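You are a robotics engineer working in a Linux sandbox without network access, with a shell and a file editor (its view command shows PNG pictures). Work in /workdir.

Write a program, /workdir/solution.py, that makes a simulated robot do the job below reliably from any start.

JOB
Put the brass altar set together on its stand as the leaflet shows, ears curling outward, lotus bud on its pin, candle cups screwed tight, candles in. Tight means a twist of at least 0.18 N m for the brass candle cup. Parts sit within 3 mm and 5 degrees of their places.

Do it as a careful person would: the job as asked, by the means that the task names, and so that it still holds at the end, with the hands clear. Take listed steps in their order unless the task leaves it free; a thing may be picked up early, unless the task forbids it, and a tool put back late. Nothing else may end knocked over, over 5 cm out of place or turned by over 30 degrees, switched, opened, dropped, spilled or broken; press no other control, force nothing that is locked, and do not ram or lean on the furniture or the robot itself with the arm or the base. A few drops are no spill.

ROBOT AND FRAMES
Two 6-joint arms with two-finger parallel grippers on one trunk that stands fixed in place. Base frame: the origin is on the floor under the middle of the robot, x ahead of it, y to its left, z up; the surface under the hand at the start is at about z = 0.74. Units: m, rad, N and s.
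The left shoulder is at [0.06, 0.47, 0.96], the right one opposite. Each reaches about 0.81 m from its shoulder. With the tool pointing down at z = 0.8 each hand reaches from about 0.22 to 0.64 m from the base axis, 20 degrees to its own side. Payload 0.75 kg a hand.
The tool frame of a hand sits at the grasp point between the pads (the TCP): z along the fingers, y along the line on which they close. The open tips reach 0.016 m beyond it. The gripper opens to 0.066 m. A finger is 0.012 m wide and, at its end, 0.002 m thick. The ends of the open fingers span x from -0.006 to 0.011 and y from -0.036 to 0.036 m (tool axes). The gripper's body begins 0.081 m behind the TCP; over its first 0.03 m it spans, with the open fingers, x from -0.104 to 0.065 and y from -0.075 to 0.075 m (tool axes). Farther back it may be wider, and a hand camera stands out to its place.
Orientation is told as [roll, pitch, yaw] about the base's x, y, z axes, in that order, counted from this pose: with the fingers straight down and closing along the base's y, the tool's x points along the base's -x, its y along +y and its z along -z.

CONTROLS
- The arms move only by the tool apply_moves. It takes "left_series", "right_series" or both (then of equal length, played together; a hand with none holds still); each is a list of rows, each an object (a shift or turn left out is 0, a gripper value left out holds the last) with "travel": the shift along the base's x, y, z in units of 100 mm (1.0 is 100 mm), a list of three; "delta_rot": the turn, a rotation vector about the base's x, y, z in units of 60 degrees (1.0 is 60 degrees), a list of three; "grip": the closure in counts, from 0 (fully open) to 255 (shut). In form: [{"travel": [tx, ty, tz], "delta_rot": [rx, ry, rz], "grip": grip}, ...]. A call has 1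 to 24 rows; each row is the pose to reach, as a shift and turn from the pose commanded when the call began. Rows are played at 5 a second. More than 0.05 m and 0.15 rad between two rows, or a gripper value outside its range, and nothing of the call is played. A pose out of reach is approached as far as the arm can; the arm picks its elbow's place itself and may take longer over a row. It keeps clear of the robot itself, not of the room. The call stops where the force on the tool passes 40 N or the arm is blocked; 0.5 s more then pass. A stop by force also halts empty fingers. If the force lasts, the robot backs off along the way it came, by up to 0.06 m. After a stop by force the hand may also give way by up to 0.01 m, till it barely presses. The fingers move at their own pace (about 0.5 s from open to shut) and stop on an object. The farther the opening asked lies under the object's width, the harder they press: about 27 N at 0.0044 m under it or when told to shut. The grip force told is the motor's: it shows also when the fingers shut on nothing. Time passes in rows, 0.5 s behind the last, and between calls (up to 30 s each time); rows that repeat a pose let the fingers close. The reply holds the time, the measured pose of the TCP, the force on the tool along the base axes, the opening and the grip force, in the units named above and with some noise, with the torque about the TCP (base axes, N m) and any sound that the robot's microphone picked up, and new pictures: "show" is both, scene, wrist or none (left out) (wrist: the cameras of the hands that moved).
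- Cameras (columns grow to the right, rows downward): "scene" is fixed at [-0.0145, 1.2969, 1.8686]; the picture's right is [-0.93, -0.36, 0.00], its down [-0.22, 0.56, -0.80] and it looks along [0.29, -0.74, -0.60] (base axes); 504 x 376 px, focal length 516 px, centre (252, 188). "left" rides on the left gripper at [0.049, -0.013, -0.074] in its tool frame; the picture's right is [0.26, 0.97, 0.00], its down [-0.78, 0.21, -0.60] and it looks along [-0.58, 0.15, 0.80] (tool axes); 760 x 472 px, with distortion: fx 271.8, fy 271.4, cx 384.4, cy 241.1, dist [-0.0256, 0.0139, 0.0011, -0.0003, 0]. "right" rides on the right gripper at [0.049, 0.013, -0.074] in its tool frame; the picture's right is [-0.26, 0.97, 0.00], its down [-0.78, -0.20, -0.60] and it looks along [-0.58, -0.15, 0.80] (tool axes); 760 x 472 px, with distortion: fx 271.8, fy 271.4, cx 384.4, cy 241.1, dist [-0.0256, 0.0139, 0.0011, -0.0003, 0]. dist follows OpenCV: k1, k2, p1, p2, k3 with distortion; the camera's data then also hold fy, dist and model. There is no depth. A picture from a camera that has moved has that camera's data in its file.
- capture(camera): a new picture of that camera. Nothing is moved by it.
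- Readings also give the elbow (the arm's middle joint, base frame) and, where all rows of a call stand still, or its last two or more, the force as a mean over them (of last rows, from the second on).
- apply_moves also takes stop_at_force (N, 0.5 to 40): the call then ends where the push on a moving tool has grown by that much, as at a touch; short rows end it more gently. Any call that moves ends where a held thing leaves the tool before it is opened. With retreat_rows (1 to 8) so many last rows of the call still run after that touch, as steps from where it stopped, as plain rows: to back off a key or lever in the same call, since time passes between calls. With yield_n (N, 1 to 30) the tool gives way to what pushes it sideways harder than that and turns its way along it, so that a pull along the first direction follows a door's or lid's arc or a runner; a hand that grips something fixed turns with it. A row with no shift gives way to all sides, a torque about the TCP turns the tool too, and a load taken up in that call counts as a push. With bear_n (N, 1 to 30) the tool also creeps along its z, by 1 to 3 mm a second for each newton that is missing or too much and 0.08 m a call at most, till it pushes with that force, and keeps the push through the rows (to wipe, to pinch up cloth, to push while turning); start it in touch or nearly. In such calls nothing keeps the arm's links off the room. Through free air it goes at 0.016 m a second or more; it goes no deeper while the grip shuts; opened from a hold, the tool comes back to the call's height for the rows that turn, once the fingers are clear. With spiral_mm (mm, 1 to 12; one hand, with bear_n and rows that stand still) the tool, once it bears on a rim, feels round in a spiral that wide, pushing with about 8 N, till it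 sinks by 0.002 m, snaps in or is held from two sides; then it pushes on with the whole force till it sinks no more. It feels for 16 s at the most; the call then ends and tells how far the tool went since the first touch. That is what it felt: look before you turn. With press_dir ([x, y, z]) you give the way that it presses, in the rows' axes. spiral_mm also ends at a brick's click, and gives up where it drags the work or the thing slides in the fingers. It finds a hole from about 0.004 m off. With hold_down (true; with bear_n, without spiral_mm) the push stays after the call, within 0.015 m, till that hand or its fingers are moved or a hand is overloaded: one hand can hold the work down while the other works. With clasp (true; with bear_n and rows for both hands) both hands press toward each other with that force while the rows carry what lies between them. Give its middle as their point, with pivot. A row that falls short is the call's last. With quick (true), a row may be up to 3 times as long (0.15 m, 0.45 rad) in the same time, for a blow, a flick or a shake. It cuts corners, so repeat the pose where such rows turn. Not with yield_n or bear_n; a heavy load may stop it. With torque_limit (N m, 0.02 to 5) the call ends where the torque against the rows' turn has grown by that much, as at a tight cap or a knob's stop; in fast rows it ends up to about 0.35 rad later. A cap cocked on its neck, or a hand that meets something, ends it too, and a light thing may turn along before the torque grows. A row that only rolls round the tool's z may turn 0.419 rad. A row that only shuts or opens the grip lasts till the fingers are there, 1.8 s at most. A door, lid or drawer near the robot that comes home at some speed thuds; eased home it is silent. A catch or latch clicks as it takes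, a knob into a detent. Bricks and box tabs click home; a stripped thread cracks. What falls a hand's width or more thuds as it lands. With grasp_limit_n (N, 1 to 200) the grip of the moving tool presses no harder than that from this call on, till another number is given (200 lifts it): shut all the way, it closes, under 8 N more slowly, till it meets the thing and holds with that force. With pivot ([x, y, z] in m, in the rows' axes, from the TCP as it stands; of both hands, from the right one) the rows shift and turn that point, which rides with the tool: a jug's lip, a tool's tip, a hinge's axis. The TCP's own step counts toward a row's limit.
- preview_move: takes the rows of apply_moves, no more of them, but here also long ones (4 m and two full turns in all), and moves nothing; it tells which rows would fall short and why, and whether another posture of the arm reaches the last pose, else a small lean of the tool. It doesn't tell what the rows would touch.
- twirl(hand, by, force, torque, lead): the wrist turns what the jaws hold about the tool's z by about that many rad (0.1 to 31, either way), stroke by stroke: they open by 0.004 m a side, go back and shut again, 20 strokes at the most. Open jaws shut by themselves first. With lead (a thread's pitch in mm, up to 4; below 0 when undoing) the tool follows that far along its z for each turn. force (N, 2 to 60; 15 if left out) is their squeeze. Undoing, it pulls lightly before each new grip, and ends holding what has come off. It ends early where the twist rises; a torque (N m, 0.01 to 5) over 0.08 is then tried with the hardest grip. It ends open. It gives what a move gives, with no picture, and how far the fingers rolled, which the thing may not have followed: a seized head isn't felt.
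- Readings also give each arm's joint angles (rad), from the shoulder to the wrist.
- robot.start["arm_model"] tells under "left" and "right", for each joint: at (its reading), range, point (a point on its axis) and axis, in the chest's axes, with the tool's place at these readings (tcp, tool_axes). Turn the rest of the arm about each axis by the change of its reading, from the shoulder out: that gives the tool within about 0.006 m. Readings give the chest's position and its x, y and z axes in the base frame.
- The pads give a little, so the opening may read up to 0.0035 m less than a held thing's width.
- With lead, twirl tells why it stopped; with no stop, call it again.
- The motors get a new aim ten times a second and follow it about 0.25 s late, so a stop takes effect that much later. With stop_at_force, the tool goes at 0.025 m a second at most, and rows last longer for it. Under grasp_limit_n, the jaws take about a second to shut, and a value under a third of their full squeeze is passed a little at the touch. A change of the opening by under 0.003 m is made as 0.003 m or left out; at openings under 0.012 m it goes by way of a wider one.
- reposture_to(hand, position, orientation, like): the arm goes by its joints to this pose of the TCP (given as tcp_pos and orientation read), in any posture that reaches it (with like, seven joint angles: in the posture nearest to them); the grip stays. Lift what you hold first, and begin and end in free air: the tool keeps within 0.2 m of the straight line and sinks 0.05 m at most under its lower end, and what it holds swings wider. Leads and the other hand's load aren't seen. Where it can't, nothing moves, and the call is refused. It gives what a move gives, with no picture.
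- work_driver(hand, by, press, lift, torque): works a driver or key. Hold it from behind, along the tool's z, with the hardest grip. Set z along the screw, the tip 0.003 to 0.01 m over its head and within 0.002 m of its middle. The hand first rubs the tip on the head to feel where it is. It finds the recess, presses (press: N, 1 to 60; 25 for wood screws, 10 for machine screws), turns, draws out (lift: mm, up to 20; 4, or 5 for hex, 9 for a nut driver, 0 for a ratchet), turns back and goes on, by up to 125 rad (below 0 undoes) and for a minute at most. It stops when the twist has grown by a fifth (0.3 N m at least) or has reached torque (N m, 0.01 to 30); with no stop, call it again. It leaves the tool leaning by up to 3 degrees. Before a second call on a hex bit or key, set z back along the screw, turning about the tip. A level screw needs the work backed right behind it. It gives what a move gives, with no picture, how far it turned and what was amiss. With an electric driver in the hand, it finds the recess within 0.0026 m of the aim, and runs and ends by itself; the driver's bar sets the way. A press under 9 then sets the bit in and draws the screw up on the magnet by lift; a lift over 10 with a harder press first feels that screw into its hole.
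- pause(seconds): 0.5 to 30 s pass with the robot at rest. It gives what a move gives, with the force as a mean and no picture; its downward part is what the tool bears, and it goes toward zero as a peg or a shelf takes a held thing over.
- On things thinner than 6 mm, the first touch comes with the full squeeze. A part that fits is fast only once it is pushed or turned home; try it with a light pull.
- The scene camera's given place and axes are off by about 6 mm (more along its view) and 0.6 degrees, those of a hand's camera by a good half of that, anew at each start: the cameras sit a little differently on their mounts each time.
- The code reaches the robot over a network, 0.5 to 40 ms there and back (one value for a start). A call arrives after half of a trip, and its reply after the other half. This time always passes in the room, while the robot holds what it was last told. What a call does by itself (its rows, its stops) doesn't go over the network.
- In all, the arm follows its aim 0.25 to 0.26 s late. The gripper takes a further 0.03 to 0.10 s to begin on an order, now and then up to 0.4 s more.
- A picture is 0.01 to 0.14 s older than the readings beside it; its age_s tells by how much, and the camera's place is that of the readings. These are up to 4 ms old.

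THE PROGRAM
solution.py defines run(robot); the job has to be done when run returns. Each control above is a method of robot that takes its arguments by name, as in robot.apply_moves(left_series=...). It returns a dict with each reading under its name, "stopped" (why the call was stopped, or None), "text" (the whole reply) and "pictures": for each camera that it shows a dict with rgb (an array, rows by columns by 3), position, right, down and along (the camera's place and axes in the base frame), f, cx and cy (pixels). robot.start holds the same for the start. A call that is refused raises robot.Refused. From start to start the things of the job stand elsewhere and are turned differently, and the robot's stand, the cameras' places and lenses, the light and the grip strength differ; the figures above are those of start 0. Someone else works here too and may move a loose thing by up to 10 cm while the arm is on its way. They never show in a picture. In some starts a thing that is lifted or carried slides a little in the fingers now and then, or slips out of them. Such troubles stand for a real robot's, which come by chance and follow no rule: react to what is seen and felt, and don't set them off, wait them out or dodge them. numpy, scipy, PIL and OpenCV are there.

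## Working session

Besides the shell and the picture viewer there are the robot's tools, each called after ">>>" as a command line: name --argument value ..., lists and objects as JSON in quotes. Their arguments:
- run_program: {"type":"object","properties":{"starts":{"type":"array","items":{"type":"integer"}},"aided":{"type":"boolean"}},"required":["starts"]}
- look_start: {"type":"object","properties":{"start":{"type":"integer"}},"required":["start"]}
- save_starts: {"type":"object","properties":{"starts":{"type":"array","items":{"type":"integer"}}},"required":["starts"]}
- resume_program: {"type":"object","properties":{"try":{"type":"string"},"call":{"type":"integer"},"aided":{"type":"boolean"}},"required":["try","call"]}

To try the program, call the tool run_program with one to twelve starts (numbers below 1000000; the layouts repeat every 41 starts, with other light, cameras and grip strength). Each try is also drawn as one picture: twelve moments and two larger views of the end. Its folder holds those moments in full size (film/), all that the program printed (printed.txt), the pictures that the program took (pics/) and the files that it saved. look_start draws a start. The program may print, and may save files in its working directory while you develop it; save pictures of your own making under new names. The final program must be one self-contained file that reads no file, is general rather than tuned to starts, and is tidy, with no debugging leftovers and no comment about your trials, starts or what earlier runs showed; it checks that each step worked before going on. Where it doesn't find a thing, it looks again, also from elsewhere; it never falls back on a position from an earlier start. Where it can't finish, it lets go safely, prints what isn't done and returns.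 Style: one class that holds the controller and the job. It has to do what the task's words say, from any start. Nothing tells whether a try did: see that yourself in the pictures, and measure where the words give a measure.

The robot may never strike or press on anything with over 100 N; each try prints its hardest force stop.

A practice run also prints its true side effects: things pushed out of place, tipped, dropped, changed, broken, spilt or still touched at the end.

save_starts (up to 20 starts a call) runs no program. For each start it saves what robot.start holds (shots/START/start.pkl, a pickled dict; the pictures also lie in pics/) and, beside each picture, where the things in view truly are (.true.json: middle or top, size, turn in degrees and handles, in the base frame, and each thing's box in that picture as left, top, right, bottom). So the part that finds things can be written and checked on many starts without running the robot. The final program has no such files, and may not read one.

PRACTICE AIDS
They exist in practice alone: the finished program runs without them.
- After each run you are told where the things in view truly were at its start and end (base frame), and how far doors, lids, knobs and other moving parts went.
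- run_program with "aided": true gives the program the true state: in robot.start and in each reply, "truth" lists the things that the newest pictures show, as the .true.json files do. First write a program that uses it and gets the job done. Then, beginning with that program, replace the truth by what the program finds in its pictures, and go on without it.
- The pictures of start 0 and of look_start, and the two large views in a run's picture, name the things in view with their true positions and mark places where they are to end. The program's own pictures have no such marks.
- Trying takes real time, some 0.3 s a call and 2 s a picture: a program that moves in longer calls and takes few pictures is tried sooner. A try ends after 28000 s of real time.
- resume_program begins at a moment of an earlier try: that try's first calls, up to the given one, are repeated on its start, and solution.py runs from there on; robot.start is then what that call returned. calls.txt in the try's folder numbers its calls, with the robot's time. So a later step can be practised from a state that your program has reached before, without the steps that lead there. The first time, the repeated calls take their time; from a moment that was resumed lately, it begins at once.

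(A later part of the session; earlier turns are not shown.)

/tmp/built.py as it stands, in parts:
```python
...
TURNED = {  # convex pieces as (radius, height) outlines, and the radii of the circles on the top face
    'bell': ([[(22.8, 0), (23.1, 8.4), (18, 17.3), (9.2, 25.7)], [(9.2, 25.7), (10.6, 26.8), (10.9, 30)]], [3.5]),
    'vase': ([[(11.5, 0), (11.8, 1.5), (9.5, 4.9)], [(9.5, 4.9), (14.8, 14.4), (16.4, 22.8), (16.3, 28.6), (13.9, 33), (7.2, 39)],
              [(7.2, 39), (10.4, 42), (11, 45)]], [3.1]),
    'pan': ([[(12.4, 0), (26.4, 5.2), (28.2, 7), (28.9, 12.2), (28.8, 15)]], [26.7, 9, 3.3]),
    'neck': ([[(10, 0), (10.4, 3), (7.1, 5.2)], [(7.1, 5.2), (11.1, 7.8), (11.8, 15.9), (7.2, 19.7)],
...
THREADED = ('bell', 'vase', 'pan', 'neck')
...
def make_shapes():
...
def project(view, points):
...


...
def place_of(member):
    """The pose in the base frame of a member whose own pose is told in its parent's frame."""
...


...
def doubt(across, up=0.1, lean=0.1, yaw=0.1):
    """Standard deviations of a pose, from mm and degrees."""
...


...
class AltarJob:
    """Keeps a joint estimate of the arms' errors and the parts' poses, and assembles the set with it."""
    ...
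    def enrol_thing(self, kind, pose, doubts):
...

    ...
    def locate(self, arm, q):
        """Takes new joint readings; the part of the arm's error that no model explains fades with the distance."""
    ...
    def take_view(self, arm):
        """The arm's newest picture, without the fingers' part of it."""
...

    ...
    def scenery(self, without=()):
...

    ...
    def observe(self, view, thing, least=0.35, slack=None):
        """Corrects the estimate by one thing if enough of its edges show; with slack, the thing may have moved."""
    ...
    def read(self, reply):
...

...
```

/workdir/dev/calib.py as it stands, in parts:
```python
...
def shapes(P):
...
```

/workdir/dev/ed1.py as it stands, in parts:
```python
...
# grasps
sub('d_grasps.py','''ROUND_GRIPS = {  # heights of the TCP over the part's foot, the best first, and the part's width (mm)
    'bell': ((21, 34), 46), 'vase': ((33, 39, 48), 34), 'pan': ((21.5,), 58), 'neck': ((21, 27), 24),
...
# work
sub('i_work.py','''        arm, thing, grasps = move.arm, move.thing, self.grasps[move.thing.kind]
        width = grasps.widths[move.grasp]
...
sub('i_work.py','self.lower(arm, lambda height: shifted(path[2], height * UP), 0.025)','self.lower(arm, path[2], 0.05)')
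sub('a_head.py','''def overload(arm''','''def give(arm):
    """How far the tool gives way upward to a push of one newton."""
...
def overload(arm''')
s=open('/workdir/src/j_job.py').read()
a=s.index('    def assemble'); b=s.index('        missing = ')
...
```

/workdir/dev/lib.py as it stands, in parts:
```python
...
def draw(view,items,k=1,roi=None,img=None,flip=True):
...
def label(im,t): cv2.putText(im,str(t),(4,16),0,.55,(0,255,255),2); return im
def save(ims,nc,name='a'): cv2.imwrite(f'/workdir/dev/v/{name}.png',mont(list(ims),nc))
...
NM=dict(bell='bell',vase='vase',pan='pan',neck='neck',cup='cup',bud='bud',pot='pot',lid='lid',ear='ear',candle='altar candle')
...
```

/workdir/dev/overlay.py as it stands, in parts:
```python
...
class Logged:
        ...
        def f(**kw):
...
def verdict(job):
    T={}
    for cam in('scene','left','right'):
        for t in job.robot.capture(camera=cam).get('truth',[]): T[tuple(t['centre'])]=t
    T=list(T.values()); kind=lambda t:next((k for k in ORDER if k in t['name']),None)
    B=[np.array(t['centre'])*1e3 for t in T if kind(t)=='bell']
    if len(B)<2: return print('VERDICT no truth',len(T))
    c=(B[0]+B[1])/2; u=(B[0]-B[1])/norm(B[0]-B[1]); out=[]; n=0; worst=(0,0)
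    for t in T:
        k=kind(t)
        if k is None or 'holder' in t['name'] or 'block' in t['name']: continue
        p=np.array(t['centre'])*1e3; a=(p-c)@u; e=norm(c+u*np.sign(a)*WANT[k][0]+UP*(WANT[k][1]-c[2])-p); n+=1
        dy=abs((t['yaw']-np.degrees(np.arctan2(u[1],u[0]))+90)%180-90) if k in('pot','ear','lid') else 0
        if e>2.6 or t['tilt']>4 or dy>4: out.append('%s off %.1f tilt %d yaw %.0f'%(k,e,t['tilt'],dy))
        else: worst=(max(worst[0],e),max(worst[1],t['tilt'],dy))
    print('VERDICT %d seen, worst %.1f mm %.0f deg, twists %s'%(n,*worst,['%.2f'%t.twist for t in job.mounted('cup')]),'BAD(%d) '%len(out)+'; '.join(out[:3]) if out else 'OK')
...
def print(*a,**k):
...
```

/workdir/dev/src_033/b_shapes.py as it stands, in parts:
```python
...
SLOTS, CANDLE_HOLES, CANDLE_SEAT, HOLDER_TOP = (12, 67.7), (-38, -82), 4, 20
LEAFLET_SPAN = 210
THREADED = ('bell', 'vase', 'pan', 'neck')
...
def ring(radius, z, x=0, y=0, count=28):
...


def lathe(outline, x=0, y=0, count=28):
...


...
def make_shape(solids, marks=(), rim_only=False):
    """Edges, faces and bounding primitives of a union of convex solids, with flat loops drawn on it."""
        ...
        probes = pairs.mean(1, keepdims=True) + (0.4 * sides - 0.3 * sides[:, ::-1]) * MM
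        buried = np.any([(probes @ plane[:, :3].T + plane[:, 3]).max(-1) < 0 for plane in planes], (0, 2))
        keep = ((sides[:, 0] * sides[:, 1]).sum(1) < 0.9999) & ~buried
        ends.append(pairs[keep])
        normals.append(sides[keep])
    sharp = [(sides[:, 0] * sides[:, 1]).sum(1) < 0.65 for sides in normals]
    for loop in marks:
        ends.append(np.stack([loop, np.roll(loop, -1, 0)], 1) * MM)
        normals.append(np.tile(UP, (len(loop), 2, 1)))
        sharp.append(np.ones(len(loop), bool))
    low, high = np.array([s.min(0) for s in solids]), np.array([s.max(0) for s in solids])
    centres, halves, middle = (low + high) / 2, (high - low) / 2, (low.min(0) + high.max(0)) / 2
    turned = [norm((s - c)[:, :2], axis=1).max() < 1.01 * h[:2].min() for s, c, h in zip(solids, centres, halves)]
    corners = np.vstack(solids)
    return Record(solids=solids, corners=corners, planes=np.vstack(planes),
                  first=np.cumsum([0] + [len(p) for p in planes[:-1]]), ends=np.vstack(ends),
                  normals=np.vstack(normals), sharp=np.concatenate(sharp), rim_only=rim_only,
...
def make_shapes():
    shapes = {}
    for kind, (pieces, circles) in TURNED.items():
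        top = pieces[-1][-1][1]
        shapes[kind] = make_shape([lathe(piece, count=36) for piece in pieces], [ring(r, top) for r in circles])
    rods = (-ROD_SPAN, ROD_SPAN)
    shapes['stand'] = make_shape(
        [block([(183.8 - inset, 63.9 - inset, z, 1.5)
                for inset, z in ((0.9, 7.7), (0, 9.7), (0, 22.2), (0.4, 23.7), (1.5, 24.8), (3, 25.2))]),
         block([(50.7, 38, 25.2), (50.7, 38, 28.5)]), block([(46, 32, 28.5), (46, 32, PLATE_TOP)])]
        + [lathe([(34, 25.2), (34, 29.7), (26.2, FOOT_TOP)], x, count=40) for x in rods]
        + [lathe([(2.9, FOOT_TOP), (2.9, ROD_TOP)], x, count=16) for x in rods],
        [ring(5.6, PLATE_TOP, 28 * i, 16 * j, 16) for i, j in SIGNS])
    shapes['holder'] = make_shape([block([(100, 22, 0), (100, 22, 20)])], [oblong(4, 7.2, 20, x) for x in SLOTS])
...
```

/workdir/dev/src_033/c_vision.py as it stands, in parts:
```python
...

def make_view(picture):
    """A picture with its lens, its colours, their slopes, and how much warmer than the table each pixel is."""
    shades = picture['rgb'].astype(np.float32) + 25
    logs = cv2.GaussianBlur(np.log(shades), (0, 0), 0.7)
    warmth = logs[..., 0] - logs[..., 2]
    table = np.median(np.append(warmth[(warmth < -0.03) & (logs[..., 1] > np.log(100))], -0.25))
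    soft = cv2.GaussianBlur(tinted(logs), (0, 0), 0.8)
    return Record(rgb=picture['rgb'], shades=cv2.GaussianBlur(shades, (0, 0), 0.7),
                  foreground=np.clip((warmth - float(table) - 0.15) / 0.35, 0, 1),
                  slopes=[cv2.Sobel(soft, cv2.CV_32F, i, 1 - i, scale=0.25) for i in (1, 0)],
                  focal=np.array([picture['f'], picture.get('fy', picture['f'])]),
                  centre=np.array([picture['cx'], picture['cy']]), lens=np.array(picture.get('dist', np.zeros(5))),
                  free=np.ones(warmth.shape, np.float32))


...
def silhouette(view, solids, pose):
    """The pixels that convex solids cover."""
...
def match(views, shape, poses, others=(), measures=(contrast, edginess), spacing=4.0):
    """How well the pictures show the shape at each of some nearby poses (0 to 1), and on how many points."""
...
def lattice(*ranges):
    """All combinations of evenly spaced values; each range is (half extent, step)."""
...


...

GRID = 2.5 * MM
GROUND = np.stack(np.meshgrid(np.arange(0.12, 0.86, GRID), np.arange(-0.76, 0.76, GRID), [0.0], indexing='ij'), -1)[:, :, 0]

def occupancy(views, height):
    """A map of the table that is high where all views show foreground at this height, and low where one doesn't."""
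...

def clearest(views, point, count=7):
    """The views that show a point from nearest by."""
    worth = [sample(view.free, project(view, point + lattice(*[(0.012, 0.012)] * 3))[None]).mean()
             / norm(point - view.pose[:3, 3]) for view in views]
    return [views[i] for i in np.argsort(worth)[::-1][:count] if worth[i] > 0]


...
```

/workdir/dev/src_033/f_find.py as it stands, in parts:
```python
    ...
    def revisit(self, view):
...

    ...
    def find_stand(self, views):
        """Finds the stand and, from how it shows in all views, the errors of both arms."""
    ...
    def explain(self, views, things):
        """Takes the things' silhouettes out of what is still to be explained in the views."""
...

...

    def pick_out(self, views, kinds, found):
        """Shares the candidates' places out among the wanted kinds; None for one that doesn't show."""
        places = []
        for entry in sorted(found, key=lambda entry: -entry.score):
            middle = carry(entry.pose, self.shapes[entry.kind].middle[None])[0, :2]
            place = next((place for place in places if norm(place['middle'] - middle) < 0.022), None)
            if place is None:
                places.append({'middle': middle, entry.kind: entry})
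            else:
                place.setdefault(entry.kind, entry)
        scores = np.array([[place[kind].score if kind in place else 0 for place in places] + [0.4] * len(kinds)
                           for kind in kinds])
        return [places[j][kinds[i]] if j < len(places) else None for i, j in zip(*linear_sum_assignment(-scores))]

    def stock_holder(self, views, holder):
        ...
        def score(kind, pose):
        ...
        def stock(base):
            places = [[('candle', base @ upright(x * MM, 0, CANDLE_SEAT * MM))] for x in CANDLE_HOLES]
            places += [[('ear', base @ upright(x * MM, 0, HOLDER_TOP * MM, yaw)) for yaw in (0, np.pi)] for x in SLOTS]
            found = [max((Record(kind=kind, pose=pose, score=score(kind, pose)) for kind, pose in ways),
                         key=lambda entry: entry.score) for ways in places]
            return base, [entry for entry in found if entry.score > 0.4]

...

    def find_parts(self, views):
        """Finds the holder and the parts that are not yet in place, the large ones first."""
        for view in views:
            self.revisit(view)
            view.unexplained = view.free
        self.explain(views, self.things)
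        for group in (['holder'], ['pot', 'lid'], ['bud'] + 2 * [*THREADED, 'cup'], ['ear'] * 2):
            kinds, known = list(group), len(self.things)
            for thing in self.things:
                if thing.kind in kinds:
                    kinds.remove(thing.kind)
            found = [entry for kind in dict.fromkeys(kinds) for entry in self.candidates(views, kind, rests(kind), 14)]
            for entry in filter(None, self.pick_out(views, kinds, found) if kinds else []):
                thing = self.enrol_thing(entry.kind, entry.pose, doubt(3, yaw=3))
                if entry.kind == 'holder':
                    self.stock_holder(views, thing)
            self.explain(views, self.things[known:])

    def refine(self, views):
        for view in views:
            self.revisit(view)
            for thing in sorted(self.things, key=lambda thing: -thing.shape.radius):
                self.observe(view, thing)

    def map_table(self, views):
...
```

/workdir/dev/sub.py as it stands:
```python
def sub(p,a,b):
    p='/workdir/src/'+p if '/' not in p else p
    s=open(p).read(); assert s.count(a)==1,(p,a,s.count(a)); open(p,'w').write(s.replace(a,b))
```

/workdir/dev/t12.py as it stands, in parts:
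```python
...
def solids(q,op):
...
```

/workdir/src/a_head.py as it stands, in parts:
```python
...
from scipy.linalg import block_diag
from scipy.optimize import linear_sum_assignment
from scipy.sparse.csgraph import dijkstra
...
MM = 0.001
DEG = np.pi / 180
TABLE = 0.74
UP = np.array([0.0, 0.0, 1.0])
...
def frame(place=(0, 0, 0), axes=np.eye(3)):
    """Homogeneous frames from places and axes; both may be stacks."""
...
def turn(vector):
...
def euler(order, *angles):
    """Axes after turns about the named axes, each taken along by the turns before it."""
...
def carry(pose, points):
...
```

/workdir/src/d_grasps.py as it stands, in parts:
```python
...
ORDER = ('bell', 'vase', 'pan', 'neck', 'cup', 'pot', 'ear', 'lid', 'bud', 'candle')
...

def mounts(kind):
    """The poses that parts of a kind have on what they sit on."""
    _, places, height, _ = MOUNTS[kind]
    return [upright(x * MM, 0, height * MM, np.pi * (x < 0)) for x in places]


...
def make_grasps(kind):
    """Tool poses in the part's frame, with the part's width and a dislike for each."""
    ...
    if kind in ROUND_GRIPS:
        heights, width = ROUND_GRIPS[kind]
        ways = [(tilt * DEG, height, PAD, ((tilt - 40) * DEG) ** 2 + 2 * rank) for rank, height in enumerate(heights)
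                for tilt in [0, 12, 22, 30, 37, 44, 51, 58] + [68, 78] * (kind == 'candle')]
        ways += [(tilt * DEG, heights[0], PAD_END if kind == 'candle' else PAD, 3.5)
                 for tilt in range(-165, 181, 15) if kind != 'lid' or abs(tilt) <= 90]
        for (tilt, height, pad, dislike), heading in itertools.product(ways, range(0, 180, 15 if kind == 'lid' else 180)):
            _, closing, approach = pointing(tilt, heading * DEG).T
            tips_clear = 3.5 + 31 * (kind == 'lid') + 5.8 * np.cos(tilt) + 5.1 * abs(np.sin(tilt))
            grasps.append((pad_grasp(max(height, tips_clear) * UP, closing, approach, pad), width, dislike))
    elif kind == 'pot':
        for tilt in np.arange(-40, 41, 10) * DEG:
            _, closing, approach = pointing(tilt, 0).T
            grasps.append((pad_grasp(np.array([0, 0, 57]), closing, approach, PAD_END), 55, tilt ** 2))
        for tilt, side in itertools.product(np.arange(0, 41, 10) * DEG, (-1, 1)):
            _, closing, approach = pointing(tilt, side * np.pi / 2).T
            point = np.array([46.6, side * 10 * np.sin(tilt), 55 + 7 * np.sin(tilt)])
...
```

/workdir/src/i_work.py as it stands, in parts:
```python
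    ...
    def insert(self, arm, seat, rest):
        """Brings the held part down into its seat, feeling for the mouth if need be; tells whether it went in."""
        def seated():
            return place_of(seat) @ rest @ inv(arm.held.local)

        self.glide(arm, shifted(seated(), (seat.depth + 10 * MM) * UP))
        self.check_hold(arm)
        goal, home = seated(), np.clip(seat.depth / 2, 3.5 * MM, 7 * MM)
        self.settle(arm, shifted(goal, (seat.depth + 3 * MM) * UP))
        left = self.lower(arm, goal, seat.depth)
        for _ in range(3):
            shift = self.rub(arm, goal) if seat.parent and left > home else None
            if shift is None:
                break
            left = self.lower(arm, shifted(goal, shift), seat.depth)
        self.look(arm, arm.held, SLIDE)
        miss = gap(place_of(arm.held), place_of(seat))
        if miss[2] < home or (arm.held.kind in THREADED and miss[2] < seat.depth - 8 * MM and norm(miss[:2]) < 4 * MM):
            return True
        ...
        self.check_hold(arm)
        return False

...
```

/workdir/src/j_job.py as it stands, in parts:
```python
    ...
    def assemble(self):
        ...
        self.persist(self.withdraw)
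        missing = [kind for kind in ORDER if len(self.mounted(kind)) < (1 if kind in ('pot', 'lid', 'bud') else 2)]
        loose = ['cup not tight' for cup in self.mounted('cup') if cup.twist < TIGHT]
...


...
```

View /workdir/dev/v/a.png

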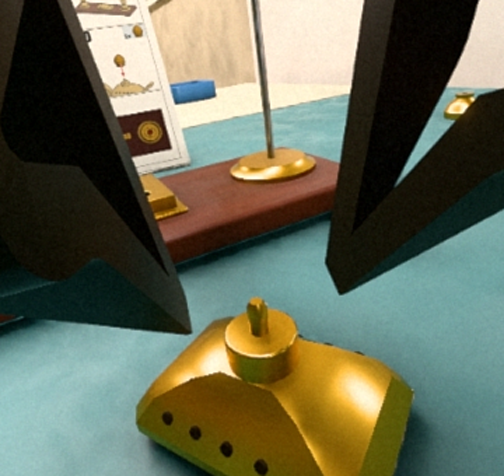

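```bash
cd /workdir && cat > dev/ed2.py <<'E'
from sub import sub
sub('d_grasps.py',"3.5 + 31 * (kind == 'lid')","3.5 + 30 * (kind == 'lid')")
sub('i_work.py',"        if miss[2] < home or (arm.held.kind in THREADED and miss[2] < seat.depth - 8 * MM and norm(miss[:2]) < 4 * MM):",
"""        threaded = arm.held.kind in THREADED and miss[2] < min(seat.depth - 8 * MM, 0.04) and norm(miss[:2]) < 4 * MM
        if miss[2] < home or threaded:""")
sub('c_vision.py','''                  foreground=np.clip((warmth - float(table) - 0.15) / 0.35, 0, 1),
''','''                  warmth=warmth, foreground=warmer(warmth, table),
''')
sub('c_vision.py','''def make_view(''','''def warmer(warmth, ground):
    return np.clip((warmth - float(ground) - 0.15) / 0.35, 0, 1)


def make_view(''')
sub('c_vision.py','''def clearest(''','''def blobs(views, count):
    """The likeliest middles of small things that are not yet explained, at any height over the table."""
    heights = TABLE + np.arange(7, 60, 6) * MM
    maps = np.array([occupancy(views, height) for height in heights])
    answer = gaussian_filter(maps, (1, 2.5, 2.5)) - gaussian_filter(maps, (1, 14, 14))
    peaks = np.argwhere((answer == maximum_filter(answer, 17)) & (answer > 0.08))
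    return [GROUND[i, j] + heights[k] * UP for k, i, j in peaks[np.argsort(-answer[tuple(peaks.T)])][:count]]


def tumbled_pose(views, shape, spins, middle, others):
    """The pose, in any orientation, in which a shape best matches the pictures near a point, with its score."""
    def placed(axes, middle, extent, *how):
        middles = middle + lattice(*[(extent, extent / 3)] * 3)
        middles[:, 2] = np.maximum(middles[:, 2], TABLE - MM - ((shape.corners - shape.middle) @ axes[2]).min())
        poses = frame(middles - axes @ shape.middle, axes)
        scores = match(views, shape, poses, others, *how)[0]
        return Record(score=scores.max(), pose=poses[scores.argmax()], middle=middles[scores.argmax()])

    yaw, tilt = lattice((172.5, 15), (90, 15)).T * DEG
    found = [placed(axes, middle, 0.4 * shape.radius, (contrast,), 6.0)
             for spin in spins for axes in euler('ZYZ', yaw, tilt + np.pi / 2, spin)]
    for count, size in ((16, 8), (8, 6), (4, 4), (2, 2)):
        turns = turn(np.vstack([np.zeros(3), np.eye(3), -np.eye(3)]) * size * DEG)
        found = [max((placed(axes, entry.middle, size * 0.6 * MM) for axes in turns @ entry.pose[:3, :3]), key=score_of)
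                 for entry in sorted(found, key=score_of)[-count:]]
    return max(found, key=score_of)


def score_of(entry):
    return entry.score


def clearest(''')
sub('a_head.py','from scipy.optimize','from scipy.ndimage import gaussian_filter, maximum_filter\nfrom scipy.optimize')
sub('f_find.py','''                         key=lambda entry: entry.score) for ways in places]''','''                         key=score_of) for ways in places]''')
sub('f_find.py','sorted(found, key=lambda entry: -entry.score)','sorted(found, key=score_of, reverse=True)')
sub('f_find.py','''            kinds, known = list(group), len(self.things)
            for thing in self.things:
                if thing.kind in kinds:
                    kinds.remove(thing.kind)
''','''            kinds, known = self.unfound(group), len(self.things)
''')
sub('f_find.py',"['bud'] + 2 * [*THREADED, 'cup'], ['ear'] * 2)","['bud', 'cup', *THREADED], ['ear'])")
sub('f_find.py','''    def find_parts(''','''    def unfound(self, kinds):
        known = [thing.kind for thing in self.things]
        return [kind for kind in kinds for _ in range(count_of(kind) - known.count(kind))]

    def find_parts(''')
sub('d_grasps.py','''def mounts(kind):''','''def count_of(kind):
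    return 1 if kind in ('holder', 'pot', 'lid', 'bud') else 2


def mounts(kind):''')
sub('j_job.py',"(1 if kind in ('pot', 'lid', 'bud') else 2)","count_of(kind)")
sub('f_find.py','''    def refine(self, views):
        for view in views:
            self.revisit(view)
            for thing in sorted(self.things, key=lambda thing: -thing.shape.radius):
                self.observe(view, thing)
''','''    def bare_wood(self, view):
        """Makes the wood of the board and of the holder count as background, and explains all else that is known."""
        self.revisit(view)
        view.unexplained = view.free
        for shape, pose in self.scenery() + self.fixtures:
            wooden = any(shape is self.shapes[kind] for kind in ('stand', 'holder'))
            wood = cv2.dilate(silhouette(view, shape.solids[:wooden], pose), None) * view.free > 0
            if wood.any():
                view.foreground[wood] = warmer(view.warmth[wood], np.median(view.warmth[wood]))
            view.unexplained = view.unexplained * (1 - cv2.dilate(silhouette(view, shape.solids[wooden:], pose), None))

    def find_strays(self, views):
        """Looks for the parts that are still missing in any pose, on the table or on the wood."""
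        for view in views:
            self.bare_wood(view)
        kinds, found = self.unfound(ORDER), []
        for middle, kind in itertools.product(blobs(views, len(kinds) + 2), dict.fromkeys(kinds)):
            spins = np.arange(1 if kind in TURNED else 4 if kind == 'ear' else 2) * np.pi / 2
            entry = tumbled_pose(clearest(views, middle), self.shapes[kind], spins, middle, self.scenery())
            found.append(Record(kind=kind, **vars(entry)))
        for entry in filter(None, self.pick_out(kinds, found)):
            self.enrol_thing(entry.kind, entry.pose, doubt(2, 1.5, 5, 5))

    def refine(self, views):
        """Corrects the estimate by all views, and forgets the things that do not show where they are thought to be."""
        for thing in self.things:
            thing.shown = np.array([0.5, 1]) * 60 * thing.done + [0, 30]
        for view in views:
            self.revisit(view)
            for thing in sorted(self.things, key=lambda thing: -thing.shape.radius):
                found = self.observe(view, thing)
                thing.shown += np.array([found.support, 1]) * found.count
''')
sub('f_find.py','def pick_out(self, views, kinds, found)','def pick_out(self, kinds, found)')
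sub('f_find.py','self.pick_out(views, kinds, found)','self.pick_out(kinds, found)')
E
cd dev && python3 ed2.py && cat > fa.py <<'E'
from lib import *
import gzip
from multiprocessing import Pool
FILES=sorted(glob.glob('/workdir/dev/drop/*.pkl'))
def load(f):
    st,V=pickle.load(gzip.open(f)); job=AltarJob.__new__(AltarJob); vars(job).update(st); job.shapes=make_shapes(); job.grasps={k:make_grasps(k) for k in ORDER}
    for t in job.things: t.shape=job.shapes[t.kind]
    views=[]; T={}
    for v in V:
        a=job.arms[v['side']=='right']; job.locate(a,v['q']); a.opening=v['opening']; job.reply=dict(pictures={a.side:v['picture']}); views.append(job.take_view(a))
        for t in v['truth']: T[tuple(t['centre'])]=t
    return job,views,list(T.values())
def near_truth(T,kind,c):
    T=[t for t in T if NM.get(kind,'??') in t['name']]
    if not T: return None,9
    t=min(T,key=lambda t:norm(t['centre']-c)); return t,norm(t['centre']-c)
def one(f):
    job,views,T=load(f); job.find_stand(views); job.refine(views)
    return ' '.join('%s%s %.2f'%(t.kind[:3],'' if near_truth(T,t.kind,middle(t))[1]<.014 or t.kind not in ORDER else '*',t.shown[0]/t.shown[1]) for t in sorted(job.things,key=lambda t:t.shown[0]/t.shown[1]))
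if __name__=='__main__':
    for r in Pool(2).imap(one,FILES): print(r,flush=True)
E
time OMP_NUM_THREADS=1 python3 fa.py
```

```text
cup* 0.00 nec* 0.00 vas* 0.00 pan* 0.00 can* 0.11 bel* 0.18 bud 0.32 pot 0.35 can 0.48 ear 0.55 pan 0.55 cup 0.56 ear 0.58 nec 0.59 vas 0.61 hol 0.64 sta 0.67 lid 0.69 bel 0.71
bel* 0.00 pan* 0.00 cup* 0.00 vas* 0.00 bud* 0.02 nec* 0.09 lid* 0.13 can* 0.20 can 0.51 ear 0.53 cup 0.53 pan 0.54 nec 0.58 ear 0.59 hol 0.60 pot 0.60 sta 0.66 vas 0.66 bel 0.67
cup* 0.00 nec* 0.00 pan* 0.00 bud* 0.01 bel* 0.02 vas* 0.03 can* 0.17 lid 0.31 pan 0.51 can 0.52 ear 0.57 ear 0.58 nec 0.60 cup 0.62 bel 0.64 hol 0.65 pot 0.66 vas 0.69 sta 0.69
pan* 0.00 bud* 0.00 bel* 0.00 nec* 0.01 vas* 0.01 lid* 0.04 cup* 0.05 can* 0.14 can 0.52 pan 0.53 ear 0.54 pot 0.54 ear 0.56 hol 0.57 nec 0.59 cup 0.62 sta 0.64 vas 0.65 bel 0.66
nec* 0.00 bel* 0.00 cup* 0.00 bud* 0.00 vas* 0.00 pan* 0.01 lid* 0.06 can* 0.15 bel 0.53 can 0.53 pan 0.54 cup 0.54 ear 0.55 ear 0.57 pot 0.57 nec 0.60 vas 0.61 sta 0.62 hol 0.64
pan* 0.00 ear* 0.00 bel* 0.00 can* 0.00 can* 0.00 bud* 0.00 hol 0.03 nec* 0.07 cup* 0.10 vas 0.22 cup 0.54 vas 0.54 pan 0.56 pot 0.59 nec 0.61 ear 0.63 bel 0.64 sta 0.64 lid 0.66
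real	0m23.420s
user	0m41.464s
sys	0m2.463s
```

```bash
cd /workdir/dev && cat > ed3.py <<'E'
from sub import sub
sub('f_find.py','''        for thing in self.things:
            thing.shown = np.array([0.5, 1]) * 60 * thing.done + [0, 30]
        for view in views:
            self.revisit(view)
            for thing in sorted(self.things, key=lambda thing: -thing.shape.radius):
                found = self.observe(view, thing)
                thing.shown += np.array([found.support, 1]) * found.count
''','''        self.things.sort(key=lambda thing: -thing.shape.radius)
        evidence = np.array([20.0 * thing.done - 1 for thing in self.things])
        for view in views:
            self.revisit(view)
            for i, thing in enumerate(self.things):
                found = self.observe(view, thing)
                evidence[i] += (found.support - (0.22 if thing.done else 0.38)) * found.count
        self.forget(*itertools.compress(self.things, evidence < 0))

    def forget(self, *lost):
        self.things = [thing for thing in self.things if thing is self.stand or (thing not in lost and thing.parent not in lost)]
''')
E
python3 ed3.py; cat > fb.py <<'E'
from fa import *
import lib
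def one(f):
    job,views,T=load(f); job.find_stand(views); job.refine(views); t0=time.time()
    off=np.median([near_truth(T,t.kind,middle(t))[0]['centre']-middle(t) for t in job.things if t.kind in TURNED and near_truth(T,t.kind,middle(t))[0]],0) if T else 0
    po=job.pick_out; out=[]
    def pick(kinds,found):
        job.found=found; r=po(kinds,found); job.chosen=r
        for k,e in zip(kinds,r):
            if e is None: out.append('%s NONE'%k); continue
            t,d=near_truth(T,k,e.middle+off); other=max([x.score for x in found if x.kind==k and norm(x.middle-e.middle)>.025]+[0]); rival=max([x.score for x in found if x.kind!=k and norm(x.middle-e.middle)<.022]+[0])
            out.append('%s %.2f (else %.2f riv %.2f) d%.0f tilt %.0f/%s'%(k,e.score,other,rival,d*1e3,np.degrees(np.arccos(e.pose[2,2])),t and t['tilt']))
        return r
    job.pick_out=pick; n=len(job.things); job.find_strays(views); new=job.things[n:]; t1=time.time(); job.refine(views)
    out.append('-> '+' '.join('%s%s %.0f'%(t.kind,'' if t in job.things else '(forgot)',np.degrees(np.arccos(place_of(t)[2,2]))) for t in new)); ims=[]
    for t in new:
        v=clearest(views,middle(t))[0]; job.revisit(v); u=project(v,middle(t)[None])[0]; ims.append(label(draw(v,[(t.shape,place_of(t))],2,(u[0]-40,u[1]-40,u[0]+40,u[1]+40))[:159,:159],t.kind))
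    del job.pick_out
    pickle.dump({k:v for k,v in vars(job).items() if k not in('shapes','grasps','reply')},gzip.open(f.replace('drop/','drop/../fell_'),'wb'))
    return f[-9:]+' %ds '%(t1-t0)+' | '.join(out),ims+[ims[0]*0]*(9-len(ims))
if __name__=='__main__':
    I=[]
    for r,ims in Pool(2).imap(one,[FILES[int(a)] for a in sys.argv[1:]] or FILES): print(r,flush=True); I+=ims[:9]
    save(I,9)
E
time OMP_NUM_THREADS=1 python3 fb.py 0 1
```

```text
Still running in the background as job /tmp/bash_jobs.1000/b83f1e0e1502 (pid 2804).
```

```bash
cat /tmp/bash_jobs.1000/b83f1e0e1502/std*
```

```text
real	10m17.057s
user	17m48.348s
sys	0m1.347s
61343.pkl 606s bell 0.84 (else 0.50 riv 0.57) d2 tilt 2/0 | vase 0.76 (else 0.55 riv 0.60) d1 tilt 0/0 | pan 0.92 (else 0.57 riv 0.47) d1 tilt 180/180 | neck 0.63 (else 0.57 riv 0.69) d3 tilt 160/90 | cup 0.71 (else 0.60 riv 0.67) d1 tilt 4/0 | pot 0.72 (else 0.23 riv 0.00) d1 tilt 0/0 | bud 0.73 (else 0.69 riv 0.57) d1 tilt 84/90 | candle 0.84 (else 0.40 riv 0.52) d1 tilt 85/90 | -> bell 1 vase 0 pan 179 neck 162 cup 2 pot 0 bud 89 candle 89
61345.pkl 456s bell 0.68 (else 0.45 riv 0.52) d4 tilt 116/120 | vase 0.84 (else 0.46 riv 0.69) d5 tilt 2/0 | pan 0.67 (else 0.47 riv 0.38) d28 tilt 143/0 | neck NONE | cup 0.76 (else 0.69 riv 0.52) d4 tilt 87/88 | lid 0.84 (else 0.38 riv 0.47) d2 tilt 0/0 | bud 0.79 (else 0.58 riv 0.71) d330 tilt 0/0 | candle 0.49 (else 0.44 riv 0.31) d132 tilt 88/0 | -> bell 121 vase 1 pan 141 cup 89 lid 1 bud 2 candle 92
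```

View /workdir/dev/v/a.png

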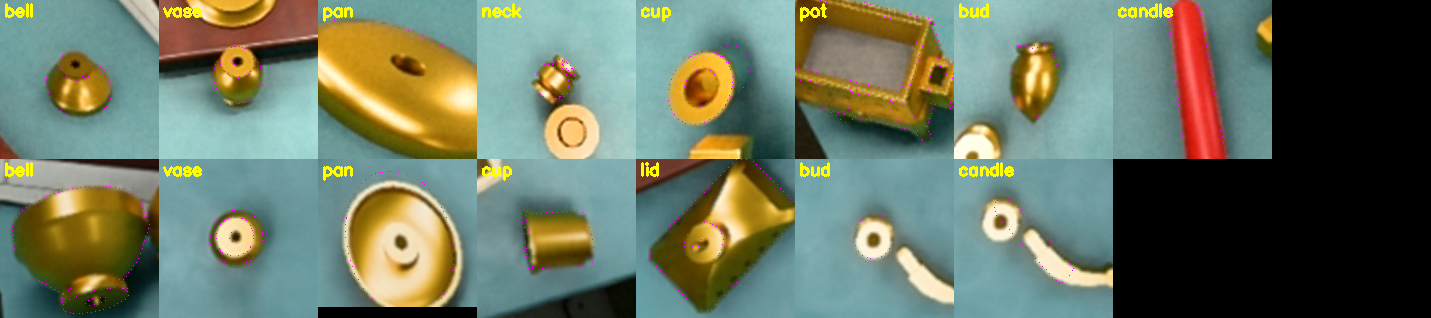

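```bash
cd /workdir/dev && cat > ed4.py <<'E'
from sub import sub
s=open('/workdir/src/c_vision.py').read()
a=s.index('def blobs('); b=s.index('def score_of')
s=s[:a]+'''def blobs(maps, radius):
    """The likeliest middles of a thing of some size, from the occupancy at each of the LEVELS."""
    size = np.array([0.3, 1, 1]) * radius / GRID
    answer = gaussian_filter(maps, size / 2) - gaussian_filter(maps, size * (0.5, 2, 2))
    peaks = np.argwhere((answer == maximum_filter(answer, 17)) & (answer > 0.08))
    return [GROUND[i, j] + LEVELS[k] * UP for k, i, j in peaks[np.argsort(-answer[tuple(peaks.T)])]]


def tumbled_pose(views, shape, spins, middle, others):
    """The pose, in any orientation, in which a shape best matches the pictures near a point, with its score."""
    def placed(axes, middle, extent, *how):
        middles = middle + lattice(*[(extent, extent / 2)] * 3)
        resting = TABLE - ((shape.corners - shape.middle) @ axes[2]).min()
        middles[:, 2] = np.maximum(middles[:, 2], resting)
        poses = frame(middles - axes @ shape.middle, axes)
        scores = match(views, shape, poses, *how)[0]
        return Record(score=scores.max(), pose=poses[scores.argmax()], middle=middles[scores.argmax()])

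    found = [placed(axes, middle, 0.3 * shape.radius, (), (contrast,), 6.0) for spin in spins
             for axes in euler('ZYZ', np.arange(140) * 2.4, np.arccos(np.linspace(1, -1, 140)), spin)]
    for count, size in ((14, 9), (8, 6), (4, 4), (2, 2)):
        turns, kept = turn(np.vstack([np.zeros(3), np.eye(3), -np.eye(3)]) * size * DEG), []
        for entry in sorted(found, key=score_of, reverse=True):
            apart = [abs(entry.pose - other.pose)[:3, 0 if len(spins) > 1 else 2:3].max() for other in kept]
            if len(kept) < count and min(apart, default=1) > 0.4:
                kept.append(entry)
        found = [max((placed(axes, entry.middle, size * 0.4 * MM, others) for axes in entry.pose[:3, :3] @ turns),
                     key=score_of) for entry in kept]
    return max(found, key=score_of)


'''+s[b:]
open('/workdir/src/c_vision.py','w').write(s)
sub('c_vision.py','GRID = 2.5 * MM\n','GRID, LEVELS = 2.5 * MM, TABLE + np.arange(7, 62, 6) * MM\n')
s=open('/workdir/src/f_find.py').read()
a=s.index('    def bare_wood('); b=s.index('    def refine')
s=s[:a]+'''    def set_off(self, view):
        """Makes the board, the holder and the leaflet count as background, and explains all else that is known."""
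        self.revisit(view)
        grounds = [(thing.shape.solids[:1], place_of(thing)) for thing in self.things if thing.kind not in ORDER]
        for solids, pose in [(shape.solids, pose) for shape, pose in self.fixtures] + grounds:
            ground = cv2.dilate(silhouette(view, solids, pose), None) * view.free > 0
            if ground.any():
                view.foreground[ground] = warmer(view.warmth[ground], np.median(view.warmth[ground]))
        view.unexplained = view.free * (1 - silhouette(view, self.stand.shape.solids[1:], place_of(self.stand)))
        self.explain([view], [thing for thing in self.things if thing.kind in ORDER])

    def find_strays(self, views):
        """Looks for the parts that are still missing in any pose, on the table or on top of something."""
        for view in views:
            self.set_off(view)
        kinds, found, maps = self.unfound(ORDER), [], np.array([occupancy(views, level) for level in LEVELS])
        for kind in dict.fromkeys(kinds):
            shape = self.shapes[kind]
            spins = np.arange(0, 1 if kind in TURNED else 360 if kind == 'ear' else 180, 30) * DEG
            for middle in blobs(maps, shape.halves[:, 1].max())[:len(kinds) + 2]:
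                entry = tumbled_pose(clearest(views, middle), shape, spins, middle, self.scenery())
                found.append(Record(kind=kind, **vars(entry)))
        for entry in filter(None, self.pick_out(kinds, found)):
            self.enrol_thing(entry.kind, entry.pose, doubt(2, 1.5, 5, 5))

'''+s[b:]
open('/workdir/src/f_find.py','w').write(s)
E
python3 ed4.py; cat > fc.py <<'E'
"""per missing thing: blob rank/offset and pose found at the nearest blob"""
from fa import *
def one(f):
    job,views,T=load(f); job.find_stand(views); job.refine(views); out=[]
    if not T: return 'no truth',[]
    off=np.median([near_truth(T,t.kind,middle(t))[0]['centre']-middle(t) for t in job.things if t.kind in TURNED and near_truth(T,t.kind,middle(t))[0]],0)
    for v in views: job.set_off(v)
    maps=np.array([occupancy(views,l) for l in LEVELS]); new=[]; ims=[]
    for kind in dict.fromkeys(job.unfound(ORDER)):
        shape=job.shapes[kind]; B=blobs(maps,shape.halves[:,1].max())
        for t in T:
            if NM[kind] not in t['name'] or any(norm(middle(x)+off-t['centre'])<.016 for x in job.things if x.kind==kind): continue
            i=np.argmin([norm(b+off-t['centre']) for b in B]); t0=time.time()
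            e=tumbled_pose(clearest(views,B[i]),shape,np.arange(0,1 if kind in TURNED else 360 if kind=='ear' else 180,30)*DEG,B[i],job.scenery())
            out.append('%s r%d b%.0f %.2f d%.0f %.0f/%s %ds'%(kind,i,norm(B[i]+off-t['centre'])*1e3,e.score,norm(e.middle+off-t['centre'])*1e3,np.degrees(np.arccos(min(1,e.pose[2,2]))),t['tilt'],time.time()-t0)); new.append((kind,e.pose))
    new=[job.enrol_thing(k,p,doubt(2,1.5,5,5)) for k,p in new]; job.refine(views)
    out.append('-> '+' '.join('%s%s %.0f'%(t.kind,'' if t in job.things else '(forgot)',np.degrees(np.arccos(place_of(t)[2,2]))) for t in new))
    for t in new:
        v=clearest(views,middle(t))[0]; job.revisit(v); u=project(v,middle(t)[None])[0]; r=int(t.shape.radius*1.3*272/norm(middle(t)-v.pose[:3,3])*1.3); ims.append(label(cv2.resize(draw(v,[(t.shape,place_of(t))],3,(u[0]-r,u[1]-r,u[0]+r,u[1]+r)),(150,150),interpolation=cv2.INTER_AREA),t.kind))
    pickle.dump({k:v for k,v in vars(job).items() if k not in('shapes','grasps','reply')},gzip.open(f.replace('drop/','fell_'),'wb'))
    return f[-9:]+' | '.join(out),(ims+[ims[0]*0]*9)[:9]
if __name__=='__main__':
    I=[]
    for r,ims in Pool(2).imap(one,[FILES[int(a)] for a in sys.argv[1:]] or FILES): print(r,flush=True); I+=ims
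    save(I,9)
E
time OMP_NUM_THREADS=1 python3 fc.py
```

```text
61343.pklbell r1 b8 0.83 d2 0/0 3s | vase r1 b2 0.76 d1 0/0 3s | pan r0 b6 0.92 d1 180/180 3s | neck r1 b1 0.63 d4 158/90 3s | cup r5 b8 0.71 d1 4/0 3s | pot r4 b17 0.73 d2 1/0 10s | bud r0 b4 0.73 d1 84/90 3s | candle r1 b24 0.71 d5 98/90 3s | -> bell 1 vase 0 pan 179 neck 160 cup 1 pot 0 bud 88 candle 99
61345.pklbell r3 b11 0.73 d4 123/120 3s | vase r0 b6 0.83 d5 1/0 3s | pan r0 b5 0.84 d15 178/0 3s | neck r1 b4 0.70 d4 4/180 3s | cup r1 b8 0.76 d4 87/88 3s | lid r1 b18 0.84 d2 0/0 7s | bud r7 b12 0.72 d6 2/0 3s | candle r0 b6 0.75 d4 0/0 2s | -> bell 121 vase 0 pan 175 neck 1 cup 90 lid 1 bud 1 candle 1
61350.pklbell r0 b8 0.89 d3 2/0 3s | vase r1 b4 0.78 d3 75/75 3s | pan r4 b13 0.78 d6 140/42 3s | cup r1 b15 0.80 d4 12/0 3s | lid r0 b18 0.85 d2 0/0 6s | bud r1 b2 0.79 d2 83/90 3s | candle r0 b8 0.74 d2 0/0 2s | -> bell 0 vase 75 pan 139 cup 10 lid 0 bud 89 candle 0
61366.pklbell r15 b15 0.45 d6 41/0 3s | vase r0 b2 0.77 d2 0/0 3s | pan r3 b3 0.71 d9 180/0 3s | neck r1 b5 0.71 d2 0/0 3s | lid r0 b19 0.84 d1 0/0 6s | bud r0 b1 0.69 d9 28/90 2s | candle r0 b24 0.71 d6 89/90 2s | -> bell 46 vase 0 pan 170 neck 1 lid 1 bud 30 candle 91
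61380.pklbell r16 b12 0.41 d3 8/0 3s | vase r4 b3 0.76 d1 160/160 3s | pan r0 b1 0.89 d12 178/0 3s | neck r0 b5 0.71 d1 175/0 3s | cup r1 b7 0.78 d1 87/88 3s | lid r1 b13 0.78 d1 122/120 6s | bud r1 b8 0.70 d1 87/90 2s | candle r0 b26 0.64 d8 87/90 2s | -> bell 5 vase 160 pan 176 neck 180 cup 88 lid 122 bud 91 candle 93
61392.pklbell r3 b8 0.89 d3 2/0 3s | vase r0 b5 0.78 d3 90/90 2s | pan r0 b3 0.69 d12 170/0 3s | neck r1 b5 0.70 d1 92/90 2s | cup r1 b14 0.76 d3 15/0 3s | ear r6 b27 0.39 d16 31/13 7s | bud r3 b7 0.81 d1 90/90 2s | candle r0 b14 0.68 d3 0/0 2s | candle r26 b39 0.37 d39 85/15 2s | -> bell 0 vase 89 pan 169 neck 90 cup 4 ear(forgot) 32 bud 92 candle 2 candle(forgot) 81
real	2m14.584s
user	4m18.745s
sys	0m2.613s
```

View /workdir/dev/v/a.png

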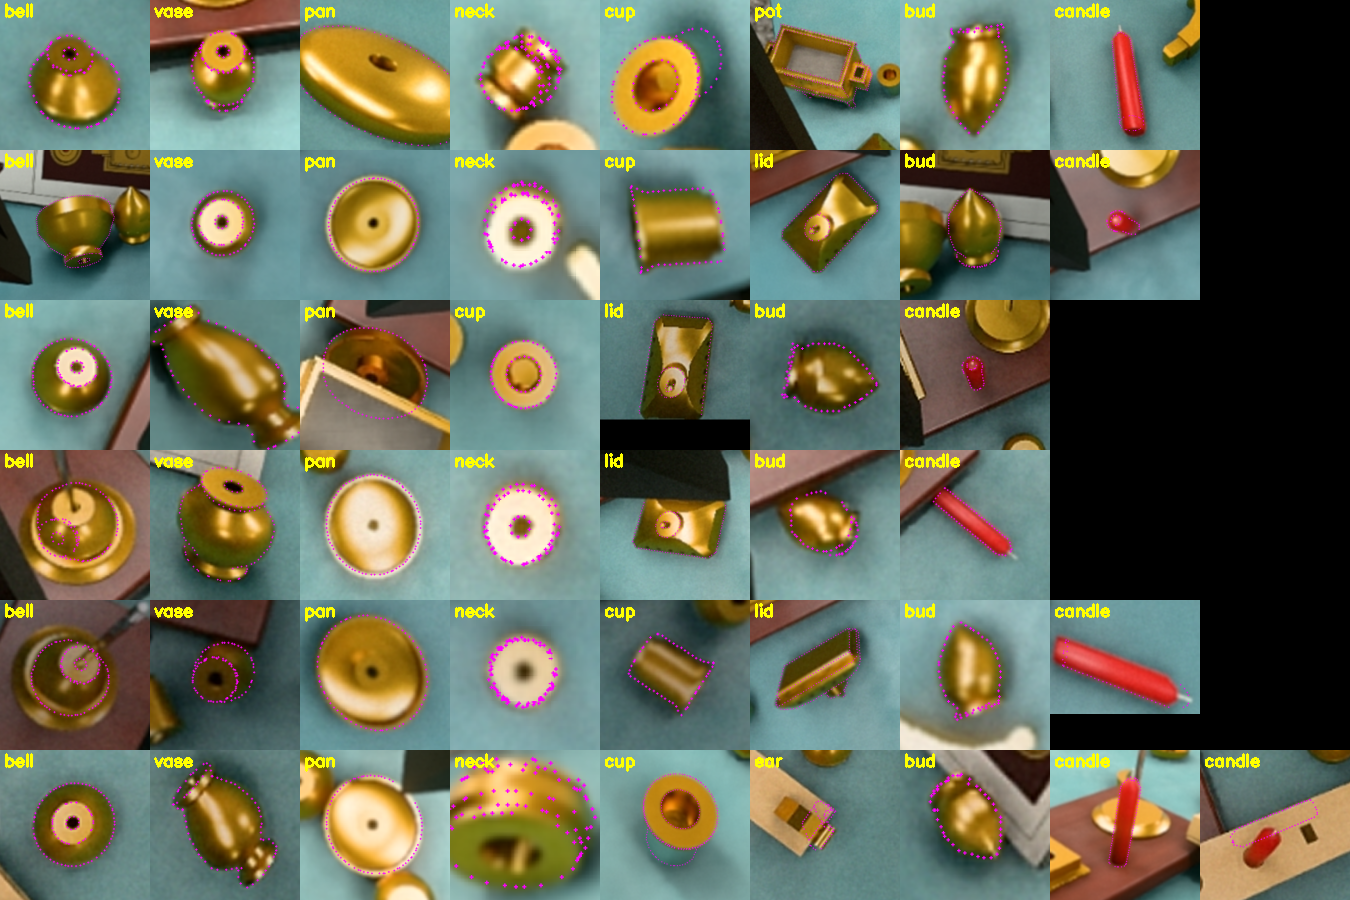

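```bash
cd /workdir/dev && cat > ed5.py <<'E'
from sub import sub
sub('b_shapes.py','normals.append(np.tile(UP, (len(loop), 2, 1)))','normals.append(np.tile(UP if loop[0, 2] else -UP, (len(loop), 2, 1)))')
sub('b_shapes.py','''        top = pieces[-1][-1][1]
        shapes[kind] = make_shape([lathe(piece, count=36) for piece in pieces], [ring(r, top) for r in circles])
''','''        marks = [ring(radius, pieces[-1][-1][1]) for radius in circles] + [ring(BORE_MOUTH, 0)] * (kind in THREADED)
        shapes[kind] = make_shape([lathe(piece, count=36) for piece in pieces], marks)
''')
sub('b_shapes.py','LEAFLET_SPAN = 210','LEAFLET_SPAN, BORE_MOUTH = 210, 4.5')
sub('c_vision.py','''    """The pose, in any orientation, in which a shape best matches the pictures near a point, with its score."""
    def placed(axes, middle, extent, *how):
        middles = middle + lattice(*[(extent, extent / 2)] * 3)
        resting = TABLE - ((shape.corners - shape.middle) @ axes[2]).min()
        middles[:, 2] = np.maximum(middles[:, 2], resting)
''','''    """The pose, in any orientation, in which a shape at rest near a point best matches the pictures, with its score."""
    def placed(axes, middle, extent, step, *how):
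        middles = middle + lattice((extent, step), (extent, step), (0, 1)) * MM
        middles[:, 2] = floor - ((shape.corners - shape.middle) @ axes[2]).min()
''')
sub('c_vision.py','''    found = [placed(axes, middle, 0.3 * shape.radius, (), (contrast,), 6.0) for spin in spins
''','''    floor = floor_under(middle, others)
    found = [placed(axes, middle, min(0.75 * shape.radius / MM, 24), 2.5, (), (contrast, edginess), 6.0) for spin in spins
''')
sub('c_vision.py','placed(axes, entry.middle, size * 0.4 * MM, others)','placed(axes, entry.middle, 4, 1, others)')
sub('c_vision.py','''def tumbled_pose(''','''def floor_under(point, others):
    """The height of the table, or of the highest piece of other things, under a point."""
    floor = TABLE
    for shape, pose in others:
        beyond = carry(inv(pose), point[None]) - shape.centres
        drops = beyond[:, 2] - shape.halves[:, 2]
        floor = np.max(point[2] - drops, initial=floor, where=(abs(beyond) < shape.halves)[:, :2].all(1) & (drops > 0))
    return floor


def tumbled_pose(''')
E
python3 ed5.py; time OMP_NUM_THREADS=1 python3 fc.py
```

```text
61343.pklbell r1 b8 0.83 d2 0/0 3s | vase r1 b2 0.76 d2 0/0 4s | pan r0 b6 0.91 d1 180/180 4s | neck r1 b1 0.62 d3 165/90 4s | cup r5 b8 0.71 d1 0/0 3s | pot r4 b17 0.74 d1 0/0 38s | bud r0 b4 0.72 d2 84/90 3s | candle r1 b24 0.84 d1 88/90 4s | -> bell 1 vase 0 pan 179 neck 166 cup 2 pot 0 bud 88 candle 90
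61345.pklbell r3 b11 0.72 d4 123/120 4s | vase r0 b6 0.82 d6 0/0 4s | pan r0 b5 0.80 d7 11/0 5s | neck r1 b4 0.71 d5 180/180 3s | cup r1 b8 0.76 d4 87/88 3s | lid r1 b18 0.83 d2 0/0 22s | bud r7 b12 0.71 d6 2/0 3s | candle r0 b6 0.74 d3 0/0 4s | -> bell 121 vase 0 pan 3 neck 179 cup 90 lid 1 bud 1 candle 1
61350.pklbell r0 b8 0.89 d3 0/0 4s | vase r1 b4 0.76 d3 72/75 4s | pan r4 b13 0.76 d5 140/42 5s | cup r1 b15 0.80 d4 11/0 3s | lid r0 b18 0.85 d2 0/0 20s | bud r1 b2 0.77 d1 79/90 3s | candle r0 b8 0.74 d1 0/0 4s | -> bell 0 vase 75 pan 138 cup 8 lid 0 bud 78 candle 0
61366.pklbell r15 b15 0.48 d3 2/0 5s | vase r0 b2 0.77 d2 0/0 4s | pan r3 b3 0.70 d2 4/0 4s | neck r1 b5 0.72 d1 176/0 3s | lid r0 b19 0.84 d1 0/0 22s | bud r0 b1 0.69 d9 28/90 3s | candle r0 b24 0.82 d2 91/90 3s | -> bell 3 vase 0 pan 3 neck 179 lid 1 bud 23 candle 91
61380.pklbell r16 b12 0.31 d26 37/0 4s | vase r4 b3 0.75 d0 20/160 4s | pan r0 b1 0.86 d2 8/0 4s | neck r0 b5 0.70 d1 3/0 3s | cup r1 b7 0.75 d2 90/88 3s | lid r1 b13 0.78 d1 121/120 22s | bud r1 b8 0.69 d2 83/90 3s | candle r0 b26 0.77 d2 85/90 3s | -> bell(forgot) 34 vase 20 pan 5 neck 0 cup 89 lid 122 bud 86 candle 87
61392.pklbell r3 b8 0.88 d3 2/0 4s | vase r0 b5 0.77 d3 90/90 4s | pan r0 b3 0.66 d3 11/0 4s | neck r1 b5 0.68 d2 71/90 3s | cup r1 b14 0.76 d3 10/0 3s | ear r6 b27 0.46 d15 26/13 28s | bud r3 b7 0.80 d2 92/90 2s | candle r0 b14 0.66 d1 0/0 3s | candle r26 b39 0.34 d51 117/15 3s | -> bell 0 vase 89 pan 2 neck 80 cup 4 ear 25 bud 92 candle 1 candle(forgot) 113
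real	3m35.538s
user	6m41.152s
sys	0m2.571s
```

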